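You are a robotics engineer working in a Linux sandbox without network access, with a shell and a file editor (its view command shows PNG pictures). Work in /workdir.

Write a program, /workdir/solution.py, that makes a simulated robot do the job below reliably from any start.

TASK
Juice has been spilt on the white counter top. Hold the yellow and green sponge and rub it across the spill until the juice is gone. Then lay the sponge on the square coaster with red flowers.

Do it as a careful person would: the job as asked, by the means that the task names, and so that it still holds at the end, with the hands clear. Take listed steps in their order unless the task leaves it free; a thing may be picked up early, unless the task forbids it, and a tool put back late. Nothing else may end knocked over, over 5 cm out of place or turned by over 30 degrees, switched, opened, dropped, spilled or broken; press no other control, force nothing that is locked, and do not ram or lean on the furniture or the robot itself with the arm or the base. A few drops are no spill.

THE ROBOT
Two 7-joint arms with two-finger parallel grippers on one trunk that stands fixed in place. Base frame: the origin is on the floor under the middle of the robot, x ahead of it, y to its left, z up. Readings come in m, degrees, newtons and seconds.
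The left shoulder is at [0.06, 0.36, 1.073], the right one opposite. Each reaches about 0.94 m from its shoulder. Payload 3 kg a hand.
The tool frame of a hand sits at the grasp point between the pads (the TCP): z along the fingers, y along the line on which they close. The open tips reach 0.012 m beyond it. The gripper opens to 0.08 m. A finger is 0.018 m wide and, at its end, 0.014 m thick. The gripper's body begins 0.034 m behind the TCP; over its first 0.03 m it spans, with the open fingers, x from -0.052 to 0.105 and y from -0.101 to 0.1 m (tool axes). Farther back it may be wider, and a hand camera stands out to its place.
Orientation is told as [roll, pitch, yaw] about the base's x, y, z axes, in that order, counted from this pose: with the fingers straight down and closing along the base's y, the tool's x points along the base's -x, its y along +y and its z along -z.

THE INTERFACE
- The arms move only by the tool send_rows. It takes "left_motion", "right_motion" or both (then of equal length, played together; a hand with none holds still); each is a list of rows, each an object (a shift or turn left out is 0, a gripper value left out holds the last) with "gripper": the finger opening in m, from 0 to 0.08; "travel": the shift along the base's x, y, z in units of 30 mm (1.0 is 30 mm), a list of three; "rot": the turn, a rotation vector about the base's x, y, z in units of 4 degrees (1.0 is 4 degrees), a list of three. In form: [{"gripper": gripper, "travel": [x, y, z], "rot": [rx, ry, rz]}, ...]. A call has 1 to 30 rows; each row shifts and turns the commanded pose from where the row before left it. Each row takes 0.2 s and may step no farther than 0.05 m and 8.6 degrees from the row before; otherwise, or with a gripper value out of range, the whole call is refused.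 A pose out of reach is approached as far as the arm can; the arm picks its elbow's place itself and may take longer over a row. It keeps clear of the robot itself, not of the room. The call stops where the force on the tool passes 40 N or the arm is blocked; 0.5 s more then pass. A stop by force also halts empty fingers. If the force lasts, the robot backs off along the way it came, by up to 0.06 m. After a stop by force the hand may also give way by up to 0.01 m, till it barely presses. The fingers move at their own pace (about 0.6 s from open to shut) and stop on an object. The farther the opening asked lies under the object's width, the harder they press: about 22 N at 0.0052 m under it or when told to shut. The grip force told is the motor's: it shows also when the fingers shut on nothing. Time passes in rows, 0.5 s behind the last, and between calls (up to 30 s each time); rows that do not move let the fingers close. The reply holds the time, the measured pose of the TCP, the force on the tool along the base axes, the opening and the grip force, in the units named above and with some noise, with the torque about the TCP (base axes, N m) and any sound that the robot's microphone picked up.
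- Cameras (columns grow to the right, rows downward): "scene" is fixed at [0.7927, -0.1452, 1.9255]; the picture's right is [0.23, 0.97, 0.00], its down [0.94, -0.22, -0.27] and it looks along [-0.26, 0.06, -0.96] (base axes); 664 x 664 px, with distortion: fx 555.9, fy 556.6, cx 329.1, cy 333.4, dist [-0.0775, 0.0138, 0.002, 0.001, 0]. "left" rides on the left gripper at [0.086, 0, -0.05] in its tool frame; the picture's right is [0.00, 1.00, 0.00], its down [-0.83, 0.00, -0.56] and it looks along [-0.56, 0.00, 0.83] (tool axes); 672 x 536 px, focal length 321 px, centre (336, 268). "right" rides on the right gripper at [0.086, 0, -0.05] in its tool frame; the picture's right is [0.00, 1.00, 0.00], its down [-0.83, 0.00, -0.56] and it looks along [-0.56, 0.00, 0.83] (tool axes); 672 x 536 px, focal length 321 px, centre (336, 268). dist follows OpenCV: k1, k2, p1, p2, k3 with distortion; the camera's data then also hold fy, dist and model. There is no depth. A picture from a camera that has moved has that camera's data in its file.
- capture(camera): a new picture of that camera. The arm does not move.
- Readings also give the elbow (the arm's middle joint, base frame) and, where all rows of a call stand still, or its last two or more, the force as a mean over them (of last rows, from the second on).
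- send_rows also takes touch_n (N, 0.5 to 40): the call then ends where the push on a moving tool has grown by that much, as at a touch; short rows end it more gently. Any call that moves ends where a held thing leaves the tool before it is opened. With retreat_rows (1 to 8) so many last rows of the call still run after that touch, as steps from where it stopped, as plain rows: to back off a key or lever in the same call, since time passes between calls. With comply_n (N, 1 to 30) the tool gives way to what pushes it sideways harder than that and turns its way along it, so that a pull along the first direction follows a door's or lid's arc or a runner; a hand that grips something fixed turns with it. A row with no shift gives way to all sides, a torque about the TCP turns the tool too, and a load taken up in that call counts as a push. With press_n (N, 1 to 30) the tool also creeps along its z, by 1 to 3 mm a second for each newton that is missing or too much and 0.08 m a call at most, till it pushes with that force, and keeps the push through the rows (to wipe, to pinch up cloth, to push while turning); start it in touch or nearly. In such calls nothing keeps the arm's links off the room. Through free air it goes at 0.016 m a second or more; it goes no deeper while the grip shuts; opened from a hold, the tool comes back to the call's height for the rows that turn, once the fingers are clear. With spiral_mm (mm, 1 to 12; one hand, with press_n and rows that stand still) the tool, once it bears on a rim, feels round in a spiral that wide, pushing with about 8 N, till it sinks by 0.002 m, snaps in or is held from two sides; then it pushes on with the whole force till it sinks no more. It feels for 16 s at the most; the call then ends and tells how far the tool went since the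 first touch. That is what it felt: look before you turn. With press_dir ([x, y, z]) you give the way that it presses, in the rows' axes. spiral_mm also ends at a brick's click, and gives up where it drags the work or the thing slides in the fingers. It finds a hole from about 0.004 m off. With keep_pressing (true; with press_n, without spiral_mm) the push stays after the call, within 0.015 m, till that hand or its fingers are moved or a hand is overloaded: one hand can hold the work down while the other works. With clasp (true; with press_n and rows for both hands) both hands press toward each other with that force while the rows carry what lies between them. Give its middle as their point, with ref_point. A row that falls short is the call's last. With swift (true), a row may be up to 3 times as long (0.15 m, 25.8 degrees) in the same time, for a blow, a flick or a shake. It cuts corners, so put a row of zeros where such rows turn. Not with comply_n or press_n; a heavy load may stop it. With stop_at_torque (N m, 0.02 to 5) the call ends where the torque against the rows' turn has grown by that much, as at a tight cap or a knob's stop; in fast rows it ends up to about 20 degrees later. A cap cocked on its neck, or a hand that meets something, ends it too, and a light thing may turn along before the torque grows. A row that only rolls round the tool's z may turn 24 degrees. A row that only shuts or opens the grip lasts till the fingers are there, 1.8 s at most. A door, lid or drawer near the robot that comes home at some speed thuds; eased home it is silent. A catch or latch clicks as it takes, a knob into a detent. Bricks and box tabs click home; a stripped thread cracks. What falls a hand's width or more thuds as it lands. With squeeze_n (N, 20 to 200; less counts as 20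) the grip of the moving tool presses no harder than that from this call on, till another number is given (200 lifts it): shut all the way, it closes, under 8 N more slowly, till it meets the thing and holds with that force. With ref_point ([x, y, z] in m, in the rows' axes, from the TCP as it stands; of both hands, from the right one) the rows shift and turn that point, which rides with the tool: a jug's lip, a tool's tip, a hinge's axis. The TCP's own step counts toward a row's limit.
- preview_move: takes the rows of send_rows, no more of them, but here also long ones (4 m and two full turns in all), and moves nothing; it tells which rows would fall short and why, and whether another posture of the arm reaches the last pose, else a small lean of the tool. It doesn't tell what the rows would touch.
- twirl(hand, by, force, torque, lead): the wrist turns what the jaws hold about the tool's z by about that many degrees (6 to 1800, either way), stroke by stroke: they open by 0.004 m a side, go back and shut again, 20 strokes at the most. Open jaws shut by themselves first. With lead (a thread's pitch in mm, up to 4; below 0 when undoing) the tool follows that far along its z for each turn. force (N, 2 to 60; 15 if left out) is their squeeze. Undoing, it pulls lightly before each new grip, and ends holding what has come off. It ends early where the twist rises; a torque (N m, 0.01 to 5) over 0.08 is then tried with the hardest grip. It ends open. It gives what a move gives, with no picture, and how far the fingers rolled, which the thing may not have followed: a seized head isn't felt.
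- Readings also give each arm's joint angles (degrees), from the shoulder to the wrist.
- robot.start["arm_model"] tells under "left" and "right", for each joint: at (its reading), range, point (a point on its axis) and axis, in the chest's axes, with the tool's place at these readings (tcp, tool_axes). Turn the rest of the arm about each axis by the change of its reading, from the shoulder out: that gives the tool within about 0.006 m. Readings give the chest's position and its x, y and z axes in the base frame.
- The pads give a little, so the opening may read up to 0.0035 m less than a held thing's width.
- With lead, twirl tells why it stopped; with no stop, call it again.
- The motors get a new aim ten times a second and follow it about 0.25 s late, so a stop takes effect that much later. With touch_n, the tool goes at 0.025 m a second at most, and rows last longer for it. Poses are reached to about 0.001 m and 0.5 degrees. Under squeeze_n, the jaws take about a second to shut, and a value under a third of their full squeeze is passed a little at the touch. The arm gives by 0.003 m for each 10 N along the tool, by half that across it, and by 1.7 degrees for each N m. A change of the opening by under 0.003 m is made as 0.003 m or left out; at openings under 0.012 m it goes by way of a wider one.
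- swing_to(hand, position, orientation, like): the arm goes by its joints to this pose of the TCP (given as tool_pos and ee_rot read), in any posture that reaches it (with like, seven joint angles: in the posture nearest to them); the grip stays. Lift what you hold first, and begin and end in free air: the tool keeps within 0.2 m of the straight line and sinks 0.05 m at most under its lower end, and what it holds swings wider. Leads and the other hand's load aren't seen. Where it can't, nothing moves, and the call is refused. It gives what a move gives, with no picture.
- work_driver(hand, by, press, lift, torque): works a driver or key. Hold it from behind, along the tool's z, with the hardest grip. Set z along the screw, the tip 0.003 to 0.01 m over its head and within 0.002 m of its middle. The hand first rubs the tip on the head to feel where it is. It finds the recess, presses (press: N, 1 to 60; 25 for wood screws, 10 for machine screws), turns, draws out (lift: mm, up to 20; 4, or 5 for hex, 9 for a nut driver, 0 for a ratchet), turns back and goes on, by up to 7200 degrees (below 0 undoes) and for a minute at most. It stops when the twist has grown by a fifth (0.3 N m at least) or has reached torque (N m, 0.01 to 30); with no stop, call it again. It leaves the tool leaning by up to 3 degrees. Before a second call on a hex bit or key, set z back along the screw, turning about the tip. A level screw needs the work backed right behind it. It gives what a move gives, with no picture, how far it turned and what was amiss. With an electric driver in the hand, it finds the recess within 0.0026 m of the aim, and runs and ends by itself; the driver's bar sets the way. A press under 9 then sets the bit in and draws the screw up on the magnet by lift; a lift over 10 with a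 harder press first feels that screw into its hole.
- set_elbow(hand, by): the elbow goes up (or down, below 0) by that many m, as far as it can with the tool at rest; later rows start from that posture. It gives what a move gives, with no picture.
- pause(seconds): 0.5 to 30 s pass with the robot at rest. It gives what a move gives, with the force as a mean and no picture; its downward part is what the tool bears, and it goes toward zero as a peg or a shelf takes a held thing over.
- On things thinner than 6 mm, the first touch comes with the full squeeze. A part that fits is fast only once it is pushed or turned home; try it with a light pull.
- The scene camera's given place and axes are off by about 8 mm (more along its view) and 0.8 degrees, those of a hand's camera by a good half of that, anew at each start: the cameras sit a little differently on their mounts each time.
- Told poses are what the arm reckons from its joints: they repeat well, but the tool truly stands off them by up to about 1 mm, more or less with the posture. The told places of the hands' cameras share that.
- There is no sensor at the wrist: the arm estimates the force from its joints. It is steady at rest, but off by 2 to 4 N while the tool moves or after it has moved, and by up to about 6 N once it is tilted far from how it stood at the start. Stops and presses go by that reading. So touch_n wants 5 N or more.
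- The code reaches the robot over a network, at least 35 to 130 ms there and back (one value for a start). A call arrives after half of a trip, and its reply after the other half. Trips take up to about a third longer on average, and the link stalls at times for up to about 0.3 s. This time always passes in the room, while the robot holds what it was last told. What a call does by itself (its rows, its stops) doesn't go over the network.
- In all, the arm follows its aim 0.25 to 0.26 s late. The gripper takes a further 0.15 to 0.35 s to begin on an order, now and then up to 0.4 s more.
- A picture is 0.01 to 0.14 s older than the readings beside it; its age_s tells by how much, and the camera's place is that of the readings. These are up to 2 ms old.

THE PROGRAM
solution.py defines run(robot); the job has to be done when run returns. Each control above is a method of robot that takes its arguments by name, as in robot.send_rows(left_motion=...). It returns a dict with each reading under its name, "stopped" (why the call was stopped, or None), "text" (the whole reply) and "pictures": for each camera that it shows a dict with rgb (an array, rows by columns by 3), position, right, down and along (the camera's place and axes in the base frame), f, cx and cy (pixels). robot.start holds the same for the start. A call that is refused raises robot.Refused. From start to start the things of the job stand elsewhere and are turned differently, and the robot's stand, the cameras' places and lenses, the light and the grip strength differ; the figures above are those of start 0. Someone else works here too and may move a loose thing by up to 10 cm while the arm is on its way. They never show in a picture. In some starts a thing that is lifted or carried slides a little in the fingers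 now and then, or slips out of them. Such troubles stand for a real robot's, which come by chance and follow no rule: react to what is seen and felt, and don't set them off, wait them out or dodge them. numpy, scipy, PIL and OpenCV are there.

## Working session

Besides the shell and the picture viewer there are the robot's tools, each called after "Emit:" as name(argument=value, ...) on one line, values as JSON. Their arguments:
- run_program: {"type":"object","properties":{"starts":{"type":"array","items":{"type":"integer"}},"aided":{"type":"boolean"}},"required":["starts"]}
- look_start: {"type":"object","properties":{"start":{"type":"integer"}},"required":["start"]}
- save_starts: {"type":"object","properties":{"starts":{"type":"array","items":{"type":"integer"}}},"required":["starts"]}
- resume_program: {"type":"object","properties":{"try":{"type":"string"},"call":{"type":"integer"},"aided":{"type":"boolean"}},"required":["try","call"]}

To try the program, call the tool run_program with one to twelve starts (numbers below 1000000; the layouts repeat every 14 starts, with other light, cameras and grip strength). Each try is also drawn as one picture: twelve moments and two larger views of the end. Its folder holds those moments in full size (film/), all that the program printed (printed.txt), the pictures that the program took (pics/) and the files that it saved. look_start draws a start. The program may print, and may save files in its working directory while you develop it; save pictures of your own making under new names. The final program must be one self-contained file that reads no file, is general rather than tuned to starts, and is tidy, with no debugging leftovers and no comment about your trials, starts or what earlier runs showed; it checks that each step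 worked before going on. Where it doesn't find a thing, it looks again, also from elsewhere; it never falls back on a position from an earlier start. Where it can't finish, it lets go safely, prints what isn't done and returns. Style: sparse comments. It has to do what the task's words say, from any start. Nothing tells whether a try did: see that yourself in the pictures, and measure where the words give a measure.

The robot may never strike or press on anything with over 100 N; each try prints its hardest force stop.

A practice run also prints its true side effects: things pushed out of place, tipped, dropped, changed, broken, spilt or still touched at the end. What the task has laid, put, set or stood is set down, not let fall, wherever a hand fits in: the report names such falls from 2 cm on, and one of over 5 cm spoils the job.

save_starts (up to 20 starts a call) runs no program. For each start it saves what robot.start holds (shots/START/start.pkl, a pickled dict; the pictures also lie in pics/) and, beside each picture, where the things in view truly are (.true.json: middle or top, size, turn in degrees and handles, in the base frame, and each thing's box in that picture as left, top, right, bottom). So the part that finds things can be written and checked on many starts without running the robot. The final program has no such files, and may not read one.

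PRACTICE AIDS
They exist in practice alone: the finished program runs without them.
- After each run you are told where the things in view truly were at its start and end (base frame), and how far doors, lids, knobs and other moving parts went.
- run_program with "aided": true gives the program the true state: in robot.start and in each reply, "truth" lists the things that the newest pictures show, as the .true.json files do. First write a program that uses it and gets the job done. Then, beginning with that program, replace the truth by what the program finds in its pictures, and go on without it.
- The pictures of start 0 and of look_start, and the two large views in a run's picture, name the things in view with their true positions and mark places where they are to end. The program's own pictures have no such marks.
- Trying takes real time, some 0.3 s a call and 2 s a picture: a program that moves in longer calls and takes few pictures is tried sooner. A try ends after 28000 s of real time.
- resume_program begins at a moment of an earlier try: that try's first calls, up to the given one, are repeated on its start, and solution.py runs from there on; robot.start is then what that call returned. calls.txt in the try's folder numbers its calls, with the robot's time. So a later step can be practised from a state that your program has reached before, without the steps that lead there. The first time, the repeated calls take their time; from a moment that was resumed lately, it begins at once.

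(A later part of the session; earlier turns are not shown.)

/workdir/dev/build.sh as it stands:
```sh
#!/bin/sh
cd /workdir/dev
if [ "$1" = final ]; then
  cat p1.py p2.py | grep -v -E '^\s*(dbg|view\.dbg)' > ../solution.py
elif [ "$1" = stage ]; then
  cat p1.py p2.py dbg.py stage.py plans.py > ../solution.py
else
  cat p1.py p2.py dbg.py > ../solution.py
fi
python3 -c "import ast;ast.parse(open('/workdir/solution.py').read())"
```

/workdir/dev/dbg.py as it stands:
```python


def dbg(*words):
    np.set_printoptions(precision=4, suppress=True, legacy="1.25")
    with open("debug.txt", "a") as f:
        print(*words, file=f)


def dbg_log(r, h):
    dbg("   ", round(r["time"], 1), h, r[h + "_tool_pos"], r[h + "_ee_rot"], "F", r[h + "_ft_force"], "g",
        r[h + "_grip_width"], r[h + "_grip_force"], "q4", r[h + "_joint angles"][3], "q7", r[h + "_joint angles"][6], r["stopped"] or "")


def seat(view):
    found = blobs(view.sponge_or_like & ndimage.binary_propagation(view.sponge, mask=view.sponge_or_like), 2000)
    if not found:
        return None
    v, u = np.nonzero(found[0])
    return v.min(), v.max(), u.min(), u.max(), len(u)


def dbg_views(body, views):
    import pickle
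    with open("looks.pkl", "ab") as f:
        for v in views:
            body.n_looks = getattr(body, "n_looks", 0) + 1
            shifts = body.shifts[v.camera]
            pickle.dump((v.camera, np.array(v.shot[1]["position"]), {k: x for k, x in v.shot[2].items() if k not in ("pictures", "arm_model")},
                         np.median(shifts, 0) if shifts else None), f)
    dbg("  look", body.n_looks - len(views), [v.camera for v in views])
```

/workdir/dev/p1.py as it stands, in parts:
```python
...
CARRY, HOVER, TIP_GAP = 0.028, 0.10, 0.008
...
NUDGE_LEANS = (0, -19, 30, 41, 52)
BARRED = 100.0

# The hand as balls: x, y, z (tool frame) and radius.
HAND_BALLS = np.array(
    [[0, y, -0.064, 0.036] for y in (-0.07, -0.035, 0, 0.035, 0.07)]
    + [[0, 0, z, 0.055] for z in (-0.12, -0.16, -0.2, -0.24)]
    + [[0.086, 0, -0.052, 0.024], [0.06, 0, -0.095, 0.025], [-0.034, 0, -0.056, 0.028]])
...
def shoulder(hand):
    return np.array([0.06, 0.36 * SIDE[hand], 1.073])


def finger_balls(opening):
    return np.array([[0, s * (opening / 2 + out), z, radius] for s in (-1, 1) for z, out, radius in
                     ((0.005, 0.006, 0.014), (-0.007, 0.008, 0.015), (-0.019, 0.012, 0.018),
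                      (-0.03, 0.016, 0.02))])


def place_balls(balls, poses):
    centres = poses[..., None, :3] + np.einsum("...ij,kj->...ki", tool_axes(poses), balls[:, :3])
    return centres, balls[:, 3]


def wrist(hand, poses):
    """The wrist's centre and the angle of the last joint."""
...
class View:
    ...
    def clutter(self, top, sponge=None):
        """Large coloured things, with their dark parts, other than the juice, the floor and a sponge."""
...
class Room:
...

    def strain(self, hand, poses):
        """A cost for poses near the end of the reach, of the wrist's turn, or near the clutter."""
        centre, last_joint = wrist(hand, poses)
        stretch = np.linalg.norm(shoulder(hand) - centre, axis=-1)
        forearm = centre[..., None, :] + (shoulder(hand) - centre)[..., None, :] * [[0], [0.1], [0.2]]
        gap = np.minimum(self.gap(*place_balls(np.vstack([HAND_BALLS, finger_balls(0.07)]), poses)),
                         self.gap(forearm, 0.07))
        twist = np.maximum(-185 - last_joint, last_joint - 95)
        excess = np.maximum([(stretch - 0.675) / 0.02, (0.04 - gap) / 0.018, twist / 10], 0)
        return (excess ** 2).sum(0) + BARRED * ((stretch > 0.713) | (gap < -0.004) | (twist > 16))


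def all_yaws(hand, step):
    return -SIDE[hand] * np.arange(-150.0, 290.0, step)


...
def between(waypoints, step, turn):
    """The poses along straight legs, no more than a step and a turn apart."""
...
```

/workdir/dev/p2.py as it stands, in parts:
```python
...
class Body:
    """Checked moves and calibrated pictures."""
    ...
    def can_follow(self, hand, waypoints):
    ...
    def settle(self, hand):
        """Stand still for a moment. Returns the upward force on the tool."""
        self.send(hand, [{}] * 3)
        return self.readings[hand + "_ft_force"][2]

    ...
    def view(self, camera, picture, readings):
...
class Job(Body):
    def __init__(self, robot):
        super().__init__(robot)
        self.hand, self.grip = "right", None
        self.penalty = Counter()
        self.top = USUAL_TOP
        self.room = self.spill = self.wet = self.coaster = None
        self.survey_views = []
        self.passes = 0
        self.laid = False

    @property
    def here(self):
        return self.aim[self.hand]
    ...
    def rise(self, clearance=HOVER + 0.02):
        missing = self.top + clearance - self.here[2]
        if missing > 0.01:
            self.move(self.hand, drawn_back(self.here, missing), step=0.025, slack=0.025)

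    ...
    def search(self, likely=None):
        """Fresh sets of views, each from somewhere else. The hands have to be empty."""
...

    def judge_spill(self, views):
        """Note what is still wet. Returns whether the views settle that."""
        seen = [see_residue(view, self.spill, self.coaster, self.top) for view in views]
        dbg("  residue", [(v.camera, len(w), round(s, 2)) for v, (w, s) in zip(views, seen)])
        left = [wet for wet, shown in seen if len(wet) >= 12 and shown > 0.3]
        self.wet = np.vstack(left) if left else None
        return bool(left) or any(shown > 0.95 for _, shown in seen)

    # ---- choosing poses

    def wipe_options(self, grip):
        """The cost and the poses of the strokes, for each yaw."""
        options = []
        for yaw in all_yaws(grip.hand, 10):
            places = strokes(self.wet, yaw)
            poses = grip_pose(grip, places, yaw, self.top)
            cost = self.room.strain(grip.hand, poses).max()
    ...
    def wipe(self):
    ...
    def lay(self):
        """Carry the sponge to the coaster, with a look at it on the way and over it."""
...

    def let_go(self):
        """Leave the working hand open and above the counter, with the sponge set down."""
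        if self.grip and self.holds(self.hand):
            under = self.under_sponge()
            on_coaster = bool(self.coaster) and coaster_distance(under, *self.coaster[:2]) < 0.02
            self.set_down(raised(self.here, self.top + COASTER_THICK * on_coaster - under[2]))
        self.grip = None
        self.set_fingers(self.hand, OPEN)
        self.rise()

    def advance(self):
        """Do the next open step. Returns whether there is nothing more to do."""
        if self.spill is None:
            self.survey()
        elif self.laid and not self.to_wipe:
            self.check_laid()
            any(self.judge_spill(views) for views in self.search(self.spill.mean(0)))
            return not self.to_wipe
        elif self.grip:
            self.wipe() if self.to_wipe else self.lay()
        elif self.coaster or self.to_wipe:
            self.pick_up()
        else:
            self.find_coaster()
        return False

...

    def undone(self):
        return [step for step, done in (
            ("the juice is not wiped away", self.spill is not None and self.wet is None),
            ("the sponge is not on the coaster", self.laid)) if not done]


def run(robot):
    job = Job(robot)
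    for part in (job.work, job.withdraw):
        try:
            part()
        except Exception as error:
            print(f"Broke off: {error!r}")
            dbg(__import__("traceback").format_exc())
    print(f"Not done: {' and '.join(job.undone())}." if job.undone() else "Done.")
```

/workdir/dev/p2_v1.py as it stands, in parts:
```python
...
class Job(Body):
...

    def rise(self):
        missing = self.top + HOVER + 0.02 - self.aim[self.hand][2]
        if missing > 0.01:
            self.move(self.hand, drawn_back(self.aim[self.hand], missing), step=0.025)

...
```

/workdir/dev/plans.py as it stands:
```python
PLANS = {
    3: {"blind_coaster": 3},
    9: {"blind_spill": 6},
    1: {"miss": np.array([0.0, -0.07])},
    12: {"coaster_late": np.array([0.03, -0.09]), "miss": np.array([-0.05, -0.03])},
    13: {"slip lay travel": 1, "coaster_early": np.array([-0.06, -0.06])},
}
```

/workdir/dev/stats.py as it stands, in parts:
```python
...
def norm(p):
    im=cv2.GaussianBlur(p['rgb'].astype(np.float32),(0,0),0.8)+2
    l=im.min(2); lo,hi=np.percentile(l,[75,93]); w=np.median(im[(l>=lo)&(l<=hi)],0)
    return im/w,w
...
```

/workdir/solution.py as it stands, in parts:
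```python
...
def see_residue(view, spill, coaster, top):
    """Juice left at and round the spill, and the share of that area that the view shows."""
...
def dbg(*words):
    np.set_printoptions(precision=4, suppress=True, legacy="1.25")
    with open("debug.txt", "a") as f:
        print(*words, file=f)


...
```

```bash
cd /workdir/dev; python3 - <<'EOF'
s=open('p2.py').read()
old=s[s.index("    def judge_spill(self, views):"):s.index("    # ---- choosing poses")]
new='''    def judge_spill(self, views):
        """Note what is still wet, and whether the whole place is seen to be clean."""
        seen = [see_residue(view, self.spill, self.coaster, self.top) for view in views]
        dbg("  residue", [(v.camera, len(w), round(s, 2)) for v, (w, s) in zip(views, seen)])
        left = [wet for wet, shown in seen if len(wet) >= 12 and shown > 0.3]
        self.wet = np.vstack(left) if left else None
        self.clean = not left and any(shown > 0.95 for _, shown in seen)

'''
s=s.replace(old,new)
s=s.replace('''        self.laid = False

    @property
    def here''','''        self.clean = self.laid = False

    @property
    def here''')
s=s.replace('''            any(self.judge_spill(views) for views in self.search(self.spill.mean(0)))
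''','''            self.check_clean()
''')
s=s.replace('''    def let_go(self):
''','''    def check_clean(self):
        for views in self.search(self.spill.mean(0)):
            self.judge_spill(views)
            if self.clean or self.wet is not None:
                return

    def let_go(self):
''')
old=s[s.index("    def undone(self):"):s.index("def run(robot):")]
new='''    def undone(self):
        steps = {"the juice is not wiped away": self.clean, "the sponge is not on the coaster": self.laid}
        return [step for step, done in steps.items() if not done]


'''
s=s.replace(old,new)
s=s.replace('''        elif self.grip:
            self.wipe() if self.to_wipe else self.lay()
''','''        elif self.grip and self.to_wipe:
            self.wipe()
        elif self.grip:
            self.lay()
''')
open('p2.py','w').write(s)
EOF
sh build.sh final; cd ..; python3 -m pyflakes solution.py 2>&1 | head; awk 'length>115{print FILENAME": "FNR": "length}' solution.py; grep -n -i "dbg\|debug\|stage\|trial" solution.py; wc -l solution.py; sed -n '/^# -* the robot/,/# ---- choosing poses/p' solution.py
```

```text
python3.13: No module named pyflakes
1130 solution.py
# ---------------------------------------------------------------- the robot

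class Setback(Exception):
    """A step did not work out; the job goes on from a fresh look."""
    cost = 1


class Impasse(Setback):
    """The arm met something, or trying again did not help; the room is mapped anew, too."""
    cost = 5


class Body:
    """Checked moves and calibrated pictures."""

    def __init__(self, robot):
        self.robot, self.readings = robot, robot.start
        self.aim = {hand: read_pose(robot.start, hand) for hand in SIDE}
        self.shifts = {camera: [] for camera in ("scene", *SIDE)}

    def pose(self, hand):
        pose = read_pose(self.readings, hand)
        pose[5] = self.aim[hand][5] + wrap(pose[5] - self.aim[hand][5])
        return pose

    def send(self, hand, rows, **options):
        try:
            self.readings = self.robot.send_rows(**{hand + "_motion": rows}, **options)
        except self.robot.Refused as refusal:
            raise Setback(f"a move was refused: {refusal}") from refusal
        return self.readings["stopped"]

    def follow(self, hand, poses, **options):
        """Run along close poses. Returns why it stopped, or None, and the poses still ahead."""
        stopped = None
        while len(poses) > 1 and not stopped:
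            stopped = self.send(hand, rows_along(poses[:31]), **options)
            row = re.search(r"row (\d+)", stopped or "")
            poses = poses[min(int(row[1]) if row else 30, len(poses) - 1):]
            self.aim[hand] = poses[0].copy()
        if stopped:
            self.aim[hand] = self.pose(hand)
        return stopped, poses

    def move(self, hand, *waypoints, step=0.04, slack=0.005, **options):
        corrected = False
        for _ in range(6):
            stopped, waypoints = self.follow(hand, between([self.aim[hand], *waypoints], step, 8), **options)
            if stopped:
                # The fingers sinking into the soft sponge is reported as its loss, too.
                self.settle(hand)
                if "limit" in stopped or "blocked" in stopped:
                    raise Impasse(stopped)
                if "left the tool" not in stopped or not self.holds(hand):
                    raise Setback(stopped)
                continue
            error = self.pose(hand) - self.aim[hand]
            if np.linalg.norm(error[:3]) < slack and np.abs(error[3:]).max() < 3:
                return
            self.aim[hand] = self.pose(hand)
            if corrected:
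                break
            corrected = True
        raise Setback(f"the {hand} hand did not get to its place")

    def can_follow(self, hand, waypoints):
        rows = rows_along(between([self.aim[hand], *waypoints], 0.25, 45))
        try:
            text = self.robot.preview_move(**{hand + "_motion": rows[:30]})["text"]
        except self.robot.Refused:
            return False
        return "fall short" not in text

    def settle(self, hand):
        """Stand still for a moment. Returns the upward force on the tool."""
        self.send(hand, [{}] * 3)
        return self.readings[hand + "_ft_force"][2]

    def set_fingers(self, hand, opening):
        if self.send(hand, [{"gripper": opening}] + [{}] * 3):
            self.aim[hand] = self.pose(hand)
            self.send(hand, [{"gripper": opening}] + [{}] * 3)

    def holds(self, hand):
        """Whether the fingers press on something, now or a moment later."""
        def pressing():
            return self.readings[hand + "_grip_force"] > 2 and 0.02 < self.readings[hand + "_grip_width"] < 0.066

        if not pressing():
            self.settle(hand)
        return pressing()

    def view(self, camera, picture, readings):
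        shifts = self.shifts[camera]
        view = View(camera, picture, readings, np.median(shifts, 0) if shifts else None)
        if camera in SIDE and len(shifts) < 5 and readings[camera + "_grip_width"] > OPEN - 0.001:
            shift = view.mount_error()
            if shift is not None:
                shifts.append(shift)
                view = View(camera, picture, readings, np.median(shifts, 0))
        return view

    def look(self, *cameras):
        views = [self.view(c, self.robot.capture(camera=c)["pictures"][c], self.readings)
                 for c in cameras or self.shifts]
        return views


# ---------------------------------------------------------------- the job

class Job(Body):
    def __init__(self, robot):
        super().__init__(robot)
        self.hand, self.grip = "right", None
        self.penalty = Counter()
        self.top = USUAL_TOP
        self.room = self.spill = self.wet = self.coaster = None
        self.survey_views = []
        self.passes = 0
        self.clean = self.laid = False

    @property
    def here(self):
        return self.aim[self.hand]

    @property
    def to_wipe(self):
        return self.wet is not None and self.passes < MOST_PASSES

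    # ---- getting about

    def travel(self, goal, then=()):
        """Go to a pose by the clearest of a few routes, if the arm can go on from there."""
        start = self.here
        middle = (start + goal) / 2
        inward = np.r_[unit(shoulder(self.hand)[:2] - middle[:2]), 0, 0, 0, 0]
        routes = [[goal], [np.r_[start[:3], goal[3:]], goal], [np.r_[goal[:3], start[3:]], goal]]
        for way in (middle + 0.05 * inward, middle + 0.12 * inward):
            if not self.grip:
                routes.append([raised(way, 0.1), goal])
            elif self.room.bare_round(way[None, :2])[0] > 0.06:
                routes.append([way, goal])
        costs = [self.room.strain(self.hand, between([start, *route], 0.02, 8)).sum()
                 + 3 * (len(route) - 1) for route in routes]
        for index in np.argsort(costs)[:3]:
            if self.can_follow(self.hand, [*routes[index], *then]):
                self.move(self.hand, *routes[index], step=0.03 if self.grip else 0.045)
                if self.grip:
                    self.check_hold()
                return True
        return False

    def rise(self, clearance=HOVER + 0.02):
        missing = self.top + clearance - self.here[2]
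        if missing > 0.01:
            self.move(self.hand, drawn_back(self.here, missing), step=0.025, slack=0.025)

    def park(self, hand):
        if np.abs(self.aim[hand] - parking(hand)).max() > 0.02:
            rise = np.clip(parking(hand)[2] - 0.16 - self.aim[hand][2], 0.01, 0.15)
            self.move(hand, drawn_back(self.aim[hand], rise), parking(hand), step=0.045, slack=0.01)

    def use(self, hand):
        if hand != self.hand:
            self.park(self.hand)
            self.hand = hand

    def look_down_on(self, place, distance=0.27):
        """Bring the working hand's camera over a place. Returns its view in a list, if it got there."""
        poses = np.array([[0, 0, 0, 0, pitch, yaw] for pitch in (0, 25) for yaw in all_yaws(self.hand, 15)])
        target = np.array([0.086, 0, -0.05]) + distance * np.array([-0.45, 0, 0.89])
        poses[:, :3] = np.r_[place[:2], self.top] - tool_axes(poses) @ target
        costs = self.room.strain(self.hand, poses) + np.abs(poses[:, 5] - self.here[5]) / 60
        for index in np.argsort(costs)[:3]:
            if costs[index] < BARRED and self.travel(poses[index]):
                return self.look(self.hand)
        return []

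    def search(self, likely=None):
        """Fresh sets of views, each from somewhere else. The hands have to be empty."""
        yield self.look() if likely is None else self.look_down_on(likely) + self.look("scene")
        for hand in SIDE:
            self.park(hand)
        yield self.look()
        for hand, side in SIDE.items():
            for offset in ((0.15, 0.25 * side), (0.1, 0), (-0.2, -0.1 * side)):
                self.use(hand)
                yield self.look_down_on(WORK_MIDDLE + offset, 0.42) + self.look("scene")

    # ---- finding things

    def survey(self):
        self.survey_views = [self.view(c, p, self.robot.start) for c, p in self.robot.start["pictures"].items()]
        for hand in SIDE:
            self.park(hand)
        for views in self.search():
            self.survey_views += views
            top = counter_height(self.survey_views)
            self.top = top or self.top
            if top and self.locate_spill():
                break
            self.room = Room(self.top, self.survey_views)
        else:
            raise Impasse("no spill is to be seen" if top else "the sponge is nowhere to be seen")
        self.room = Room(self.top, self.survey_views)
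        self.update_coaster(views)

    def locate_spill(self):
        """Place the spill from the first views, and shift the scene camera so that it agrees."""
        self.shifts["scene"] = []
        views = [self.view(*view.shot) for view in self.survey_views]
        found = [(view, spill) for view in views if (spill := see_spill(view, self.top)) is not None]
        if not found:
            return False
        found = max(([b for b in found if np.linalg.norm(a[1].mean(0) - b[1].mean(0)) < 0.07] for a in found),
                    key=len)
        whole = 0.85 * np.median([len(spill) for _, spill in found])
        best, self.spill = min((f for f in found if len(f[1]) >= whole),
                               key=lambda f: f[0].sigma([*f[1].mean(0), self.top]))
        if best.camera != "scene":
            self.shifts["scene"] = [view.axes @ np.r_[self.spill.mean(0) - spill.mean(0), 0]
                                    for view, spill in found if view.camera == "scene"]
        self.survey_views, self.wet = [self.view(*view.shot) for view in views], self.spill
        return True

    def update_coaster(self, views):
        """Follow the coaster, which may have been moved. Returns each view's sighting."""
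        found = [see_coaster(view, self.top) for view in views]
        near = combine(found) or self.coaster
        if near:
            found = [f or see_coaster(view, self.top, near.centre) for f, view in zip(found, views)]
            found = [f if f and (f.score > 0.3 or agree(f, near)) else None for f in found]
        seen = combine(found)
        if seen and self.coaster and agree(seen, self.coaster):
            seen = combine([seen, self.coaster._replace(sigma=1.3 * self.coaster.sigma)])
        self.coaster = seen or self.coaster
        return found

    def find_coaster(self):
        if not any(any(self.update_coaster(views)) for views in self.search()):
            raise Impasse("the coaster is nowhere to be seen")

    def find_sponge(self):
        self.rise()
        for views in self.search():
            sponge = combine(see_sponge(view, self.top) for view in views)
            if sponge:
                return sponge
        raise Impasse("the sponge is nowhere to be seen")

    def sponge_from_close(self):
        """The sponge in the hand's camera. From so near, it also gives the counter's true height."""
        view, = self.look(self.hand)
        sponge = see_sponge(view, self.top)
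        if not sponge or abs(sponge.centre[2] - self.top) > 0.035:
            return None
        if not self.coaster or coaster_distance(sponge.centre, *self.coaster[:2]) > 0.06:
            self.top = sponge.centre[2]
        return sponge

    def judge_spill(self, views):
        """Note what is still wet, and whether the whole place is seen to be clean."""
        seen = [see_residue(view, self.spill, self.coaster, self.top) for view in views]
        left = [wet for wet, shown in seen if len(wet) >= 12 and shown > 0.3]
        self.wet = np.vstack(left) if left else None
        self.clean = not left and any(shown > 0.95 for _, shown in seen)

    # ---- choosing poses
```

```bash
cd /workdir/dev; grep -H "  route" ../runs/*/debug.txt | python3 -c "
import sys,re
n=0
for l in sys.stdin:
    m=re.search(r'route (\d) \[(.*)\]',l)
    if not m: continue
    c=[float(x) for x in m[2].split()]; n+=1
    if c[int(m[1])]>=40: print(l.strip())
print(n)"; python3 - <<'EOF'
s=open('p1.py').read()
old=s[s.index("    def strain(self, hand, poses):"):s.index("def all_yaws(")]
new='''    def clearance(self, hand, poses):
        """How far the hand and the forearm stay from the clutter."""
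        centre = wrist(hand, poses)[0][..., None, :]
        forearm = centre + (shoulder(hand) - centre) * [[0], [0.1], [0.2]]
        return np.minimum(self.gap(*place_balls(np.vstack([HAND_BALLS, finger_balls(0.07)]), poses)),
                          self.gap(forearm, 0.07))

    def strain(self, hand, poses):
        """A cost for poses near the end of the reach, of the wrist's turn, or near the clutter."""
        centre, last_joint = wrist(hand, poses)
        stretch = np.linalg.norm(shoulder(hand) - centre, axis=-1)
        gap = self.clearance(hand, poses)
        twist = np.maximum(-185 - last_joint, last_joint - 95)
        excess = np.maximum([(stretch - 0.675) / 0.02, (0.04 - gap) / 0.018, twist / 10], 0)
        return (excess ** 2).sum(0) + BARRED * ((stretch > 0.713) | (gap < LEAST_GAP) | (twist > 16))


'''
s=s.replace(old,new).replace("BARRED = 100.0\n","BARRED, LEAST_GAP = 100.0, -0.004\n")
open('p1.py','w').write(s)
s=open('p2.py').read()
s=s.replace('''        costs = [self.room.strain(self.hand, between([start, *route], 0.02, 8)).sum()
                 + 3 * (len(route) - 1) for route in routes]
        for index in np.argsort(costs)[:3]:
            if self.can_follow(self.hand, [*routes[index], *then]):
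''','''        paths = [between([start, *route], 0.02, 8) for route in routes]
        costs = [self.room.strain(self.hand, path).sum() + 3 * len(route) for route, path in zip(routes, paths)]
        for index in np.argsort(costs)[:3]:
            gaps = self.room.clearance(self.hand, paths[index])
            if gaps.min() >= min(LEAST_GAP, gaps[0]) and self.can_follow(self.hand, [*routes[index], *then]):
''')
s=s.replace('''        views = [self.view(c, self.robot.capture(camera=c)["pictures"][c], self.readings)
                 for c in cameras or self.shifts]
        dbg_views(self, views)
        return views
''','''        return [self.view(c, self.robot.capture(camera=c)["pictures"][c], self.readings)
                for c in cameras or self.shifts]
''')
s=s.replace('''    def rise(self, clearance=HOVER + 0.02):
        missing = self.top + clearance - self.here[2]
''','''    def rise(self):
        missing = self.top + HOVER + 0.02 - self.here[2]
''')
s=s.replace("                # The fingers sinking into the soft sponge is reported as its loss, too.\n                self.settle(hand)\n","                self.settle(hand)\n")
s=s.replace('''                if "left the tool" not in stopped or not''','''                # The fingers sinking into the soft sponge is reported as its loss, too.
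                if "left the tool" not in stopped or not''')
open('p2.py','w').write(s)
s=open('dbg.py').read()
s+='''

_plain_look = Body.look


def _logged_look(self, *cameras):
    views = _plain_look(self, *cameras)
    dbg_views(self, views)
    return views


Body.look = _logged_look
'''
open('dbg.py','w').write(s)
EOF
grep -n "rise(" p2.py; sh build.sh final; python3 - <<'EOF'
import ast,re,collections
src=open('/workdir/solution.py').read(); t=ast.parse(src)
names=set()
for n in ast.walk(t):
    if isinstance(n,(ast.FunctionDef,ast.ClassDef)): names.add(n.name)
    if isinstance(n,ast.Name) and isinstance(n.ctx,ast.Store): names.add(n.id)
    if isinstance(n,ast.Attribute) and isinstance(n.ctx,ast.Store): names.add(n.attr)
    if isinstance(n,ast.alias): names.add(n.asname or n.name)
print([n for n in names if len(re.findall(r'\b'+n+r'\b',src))<2])
for f in ast.walk(t):
    if isinstance(f,ast.FunctionDef):
        st={n.id for n in ast.walk(f) if isinstance(n,ast.Name) and isinstance(n.ctx,ast.Store)}|{a.arg for a in f.args.args}
        ld={n.id for n in ast.walk(f) if isinstance(n,ast.Name) and isinstance(n.ctx,ast.Load)}
        if st-ld-{'_','self'}: print(f.name,st-ld-{'_'})
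EOF
```

```text
../runs/011_start22/debug.txt:  route 0 [109.3 218.  112.2 217.9 112.3]
../runs/013_start35/debug.txt:  route 4 [ 976.6 1098.8  979.2 1061.6  118.4]
../runs/016_start27/debug.txt:  route 0 [224.6 237.6 232.7 337.  345.4]
455
159:    def rise(self):
253:        self.rise()
387:        self.rise()
418:                self.rise()
480:        self.rise()
538:        self.rise()
['run']
blobs {'count'}
```

```bash
cd /workdir; ls; ls dev; cat dev/build.sh; grep -n "count" dev/p1.py | head -30
```

```text
dev
pics
runs
shots
solution.py
start0
base.py
build.sh
common.py
dbg.py
mont.py
p1.py
p1_v1.py
p1_v2.py
p2.py
p2_v1.py
p2_v2.py
plans.py
stage.py
stats.py
sum.sh
t1.py
t10.py
t11.py
t12.py
t13.py
t14.py
t2.py
t3.py
t4.py
t5.py
t6.py
t7.py
t8.py
t9.py
#!/bin/sh
cd /workdir/dev
if [ "$1" = final ]; then
  cat p1.py p2.py | grep -v -E '^\s*(dbg|view\.dbg)' > ../solution.py
elif [ "$1" = stage ]; then
  cat p1.py p2.py dbg.py stage.py plans.py > ../solution.py
else
  cat p1.py p2.py dbg.py > ../solution.py
fi
python3 -c "import ast;ast.parse(open('/workdir/solution.py').read())"
1:"""Wipe the juice off the counter with the sponge, then lay the sponge on the coaster.
109:    count, labels, stats, _ = cv2.connectedComponentsWithStats(mask.astype(np.uint8))
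131:    """One picture, balanced so that the counter is white, and what the robot hides in it."""
209:        """How far off a point on the counter may be seen."""
221:        counts = ~self.hidden
223:            counts &= ~morph(self.silhouette(sponge_points(*sponge[:2])), cv2.MORPH_DILATE, 6)
225:        mask = morph(morph(mask & counts, cv2.MORPH_OPEN, 1), cv2.MORPH_CLOSE, 0.012 * per_metre)
227:        mask |= morph(mask, cv2.MORPH_DILATE, 0.025 * per_metre) & (self.light < 0.4) & counts
262:    """Fit the sponge's outline to a blob, held loosely to the counter's height if that is known."""
321:def counter_height(views):
410:    """The points of a puddle that the view shows whole, with bare counter round it."""
445:    """What stands on the counter, carved from a block of cells, and where the counter is bare."""
478:        """The radius of bare counter round each place."""
539:        count = max(np.linalg.norm(b[:3] - a[:3]) / step, np.linalg.norm(b[3:] - a[3:]) / turn, 1)
540:        poses += list(np.linspace(a, b, int(np.ceil(count)) + 1)[1:])
```

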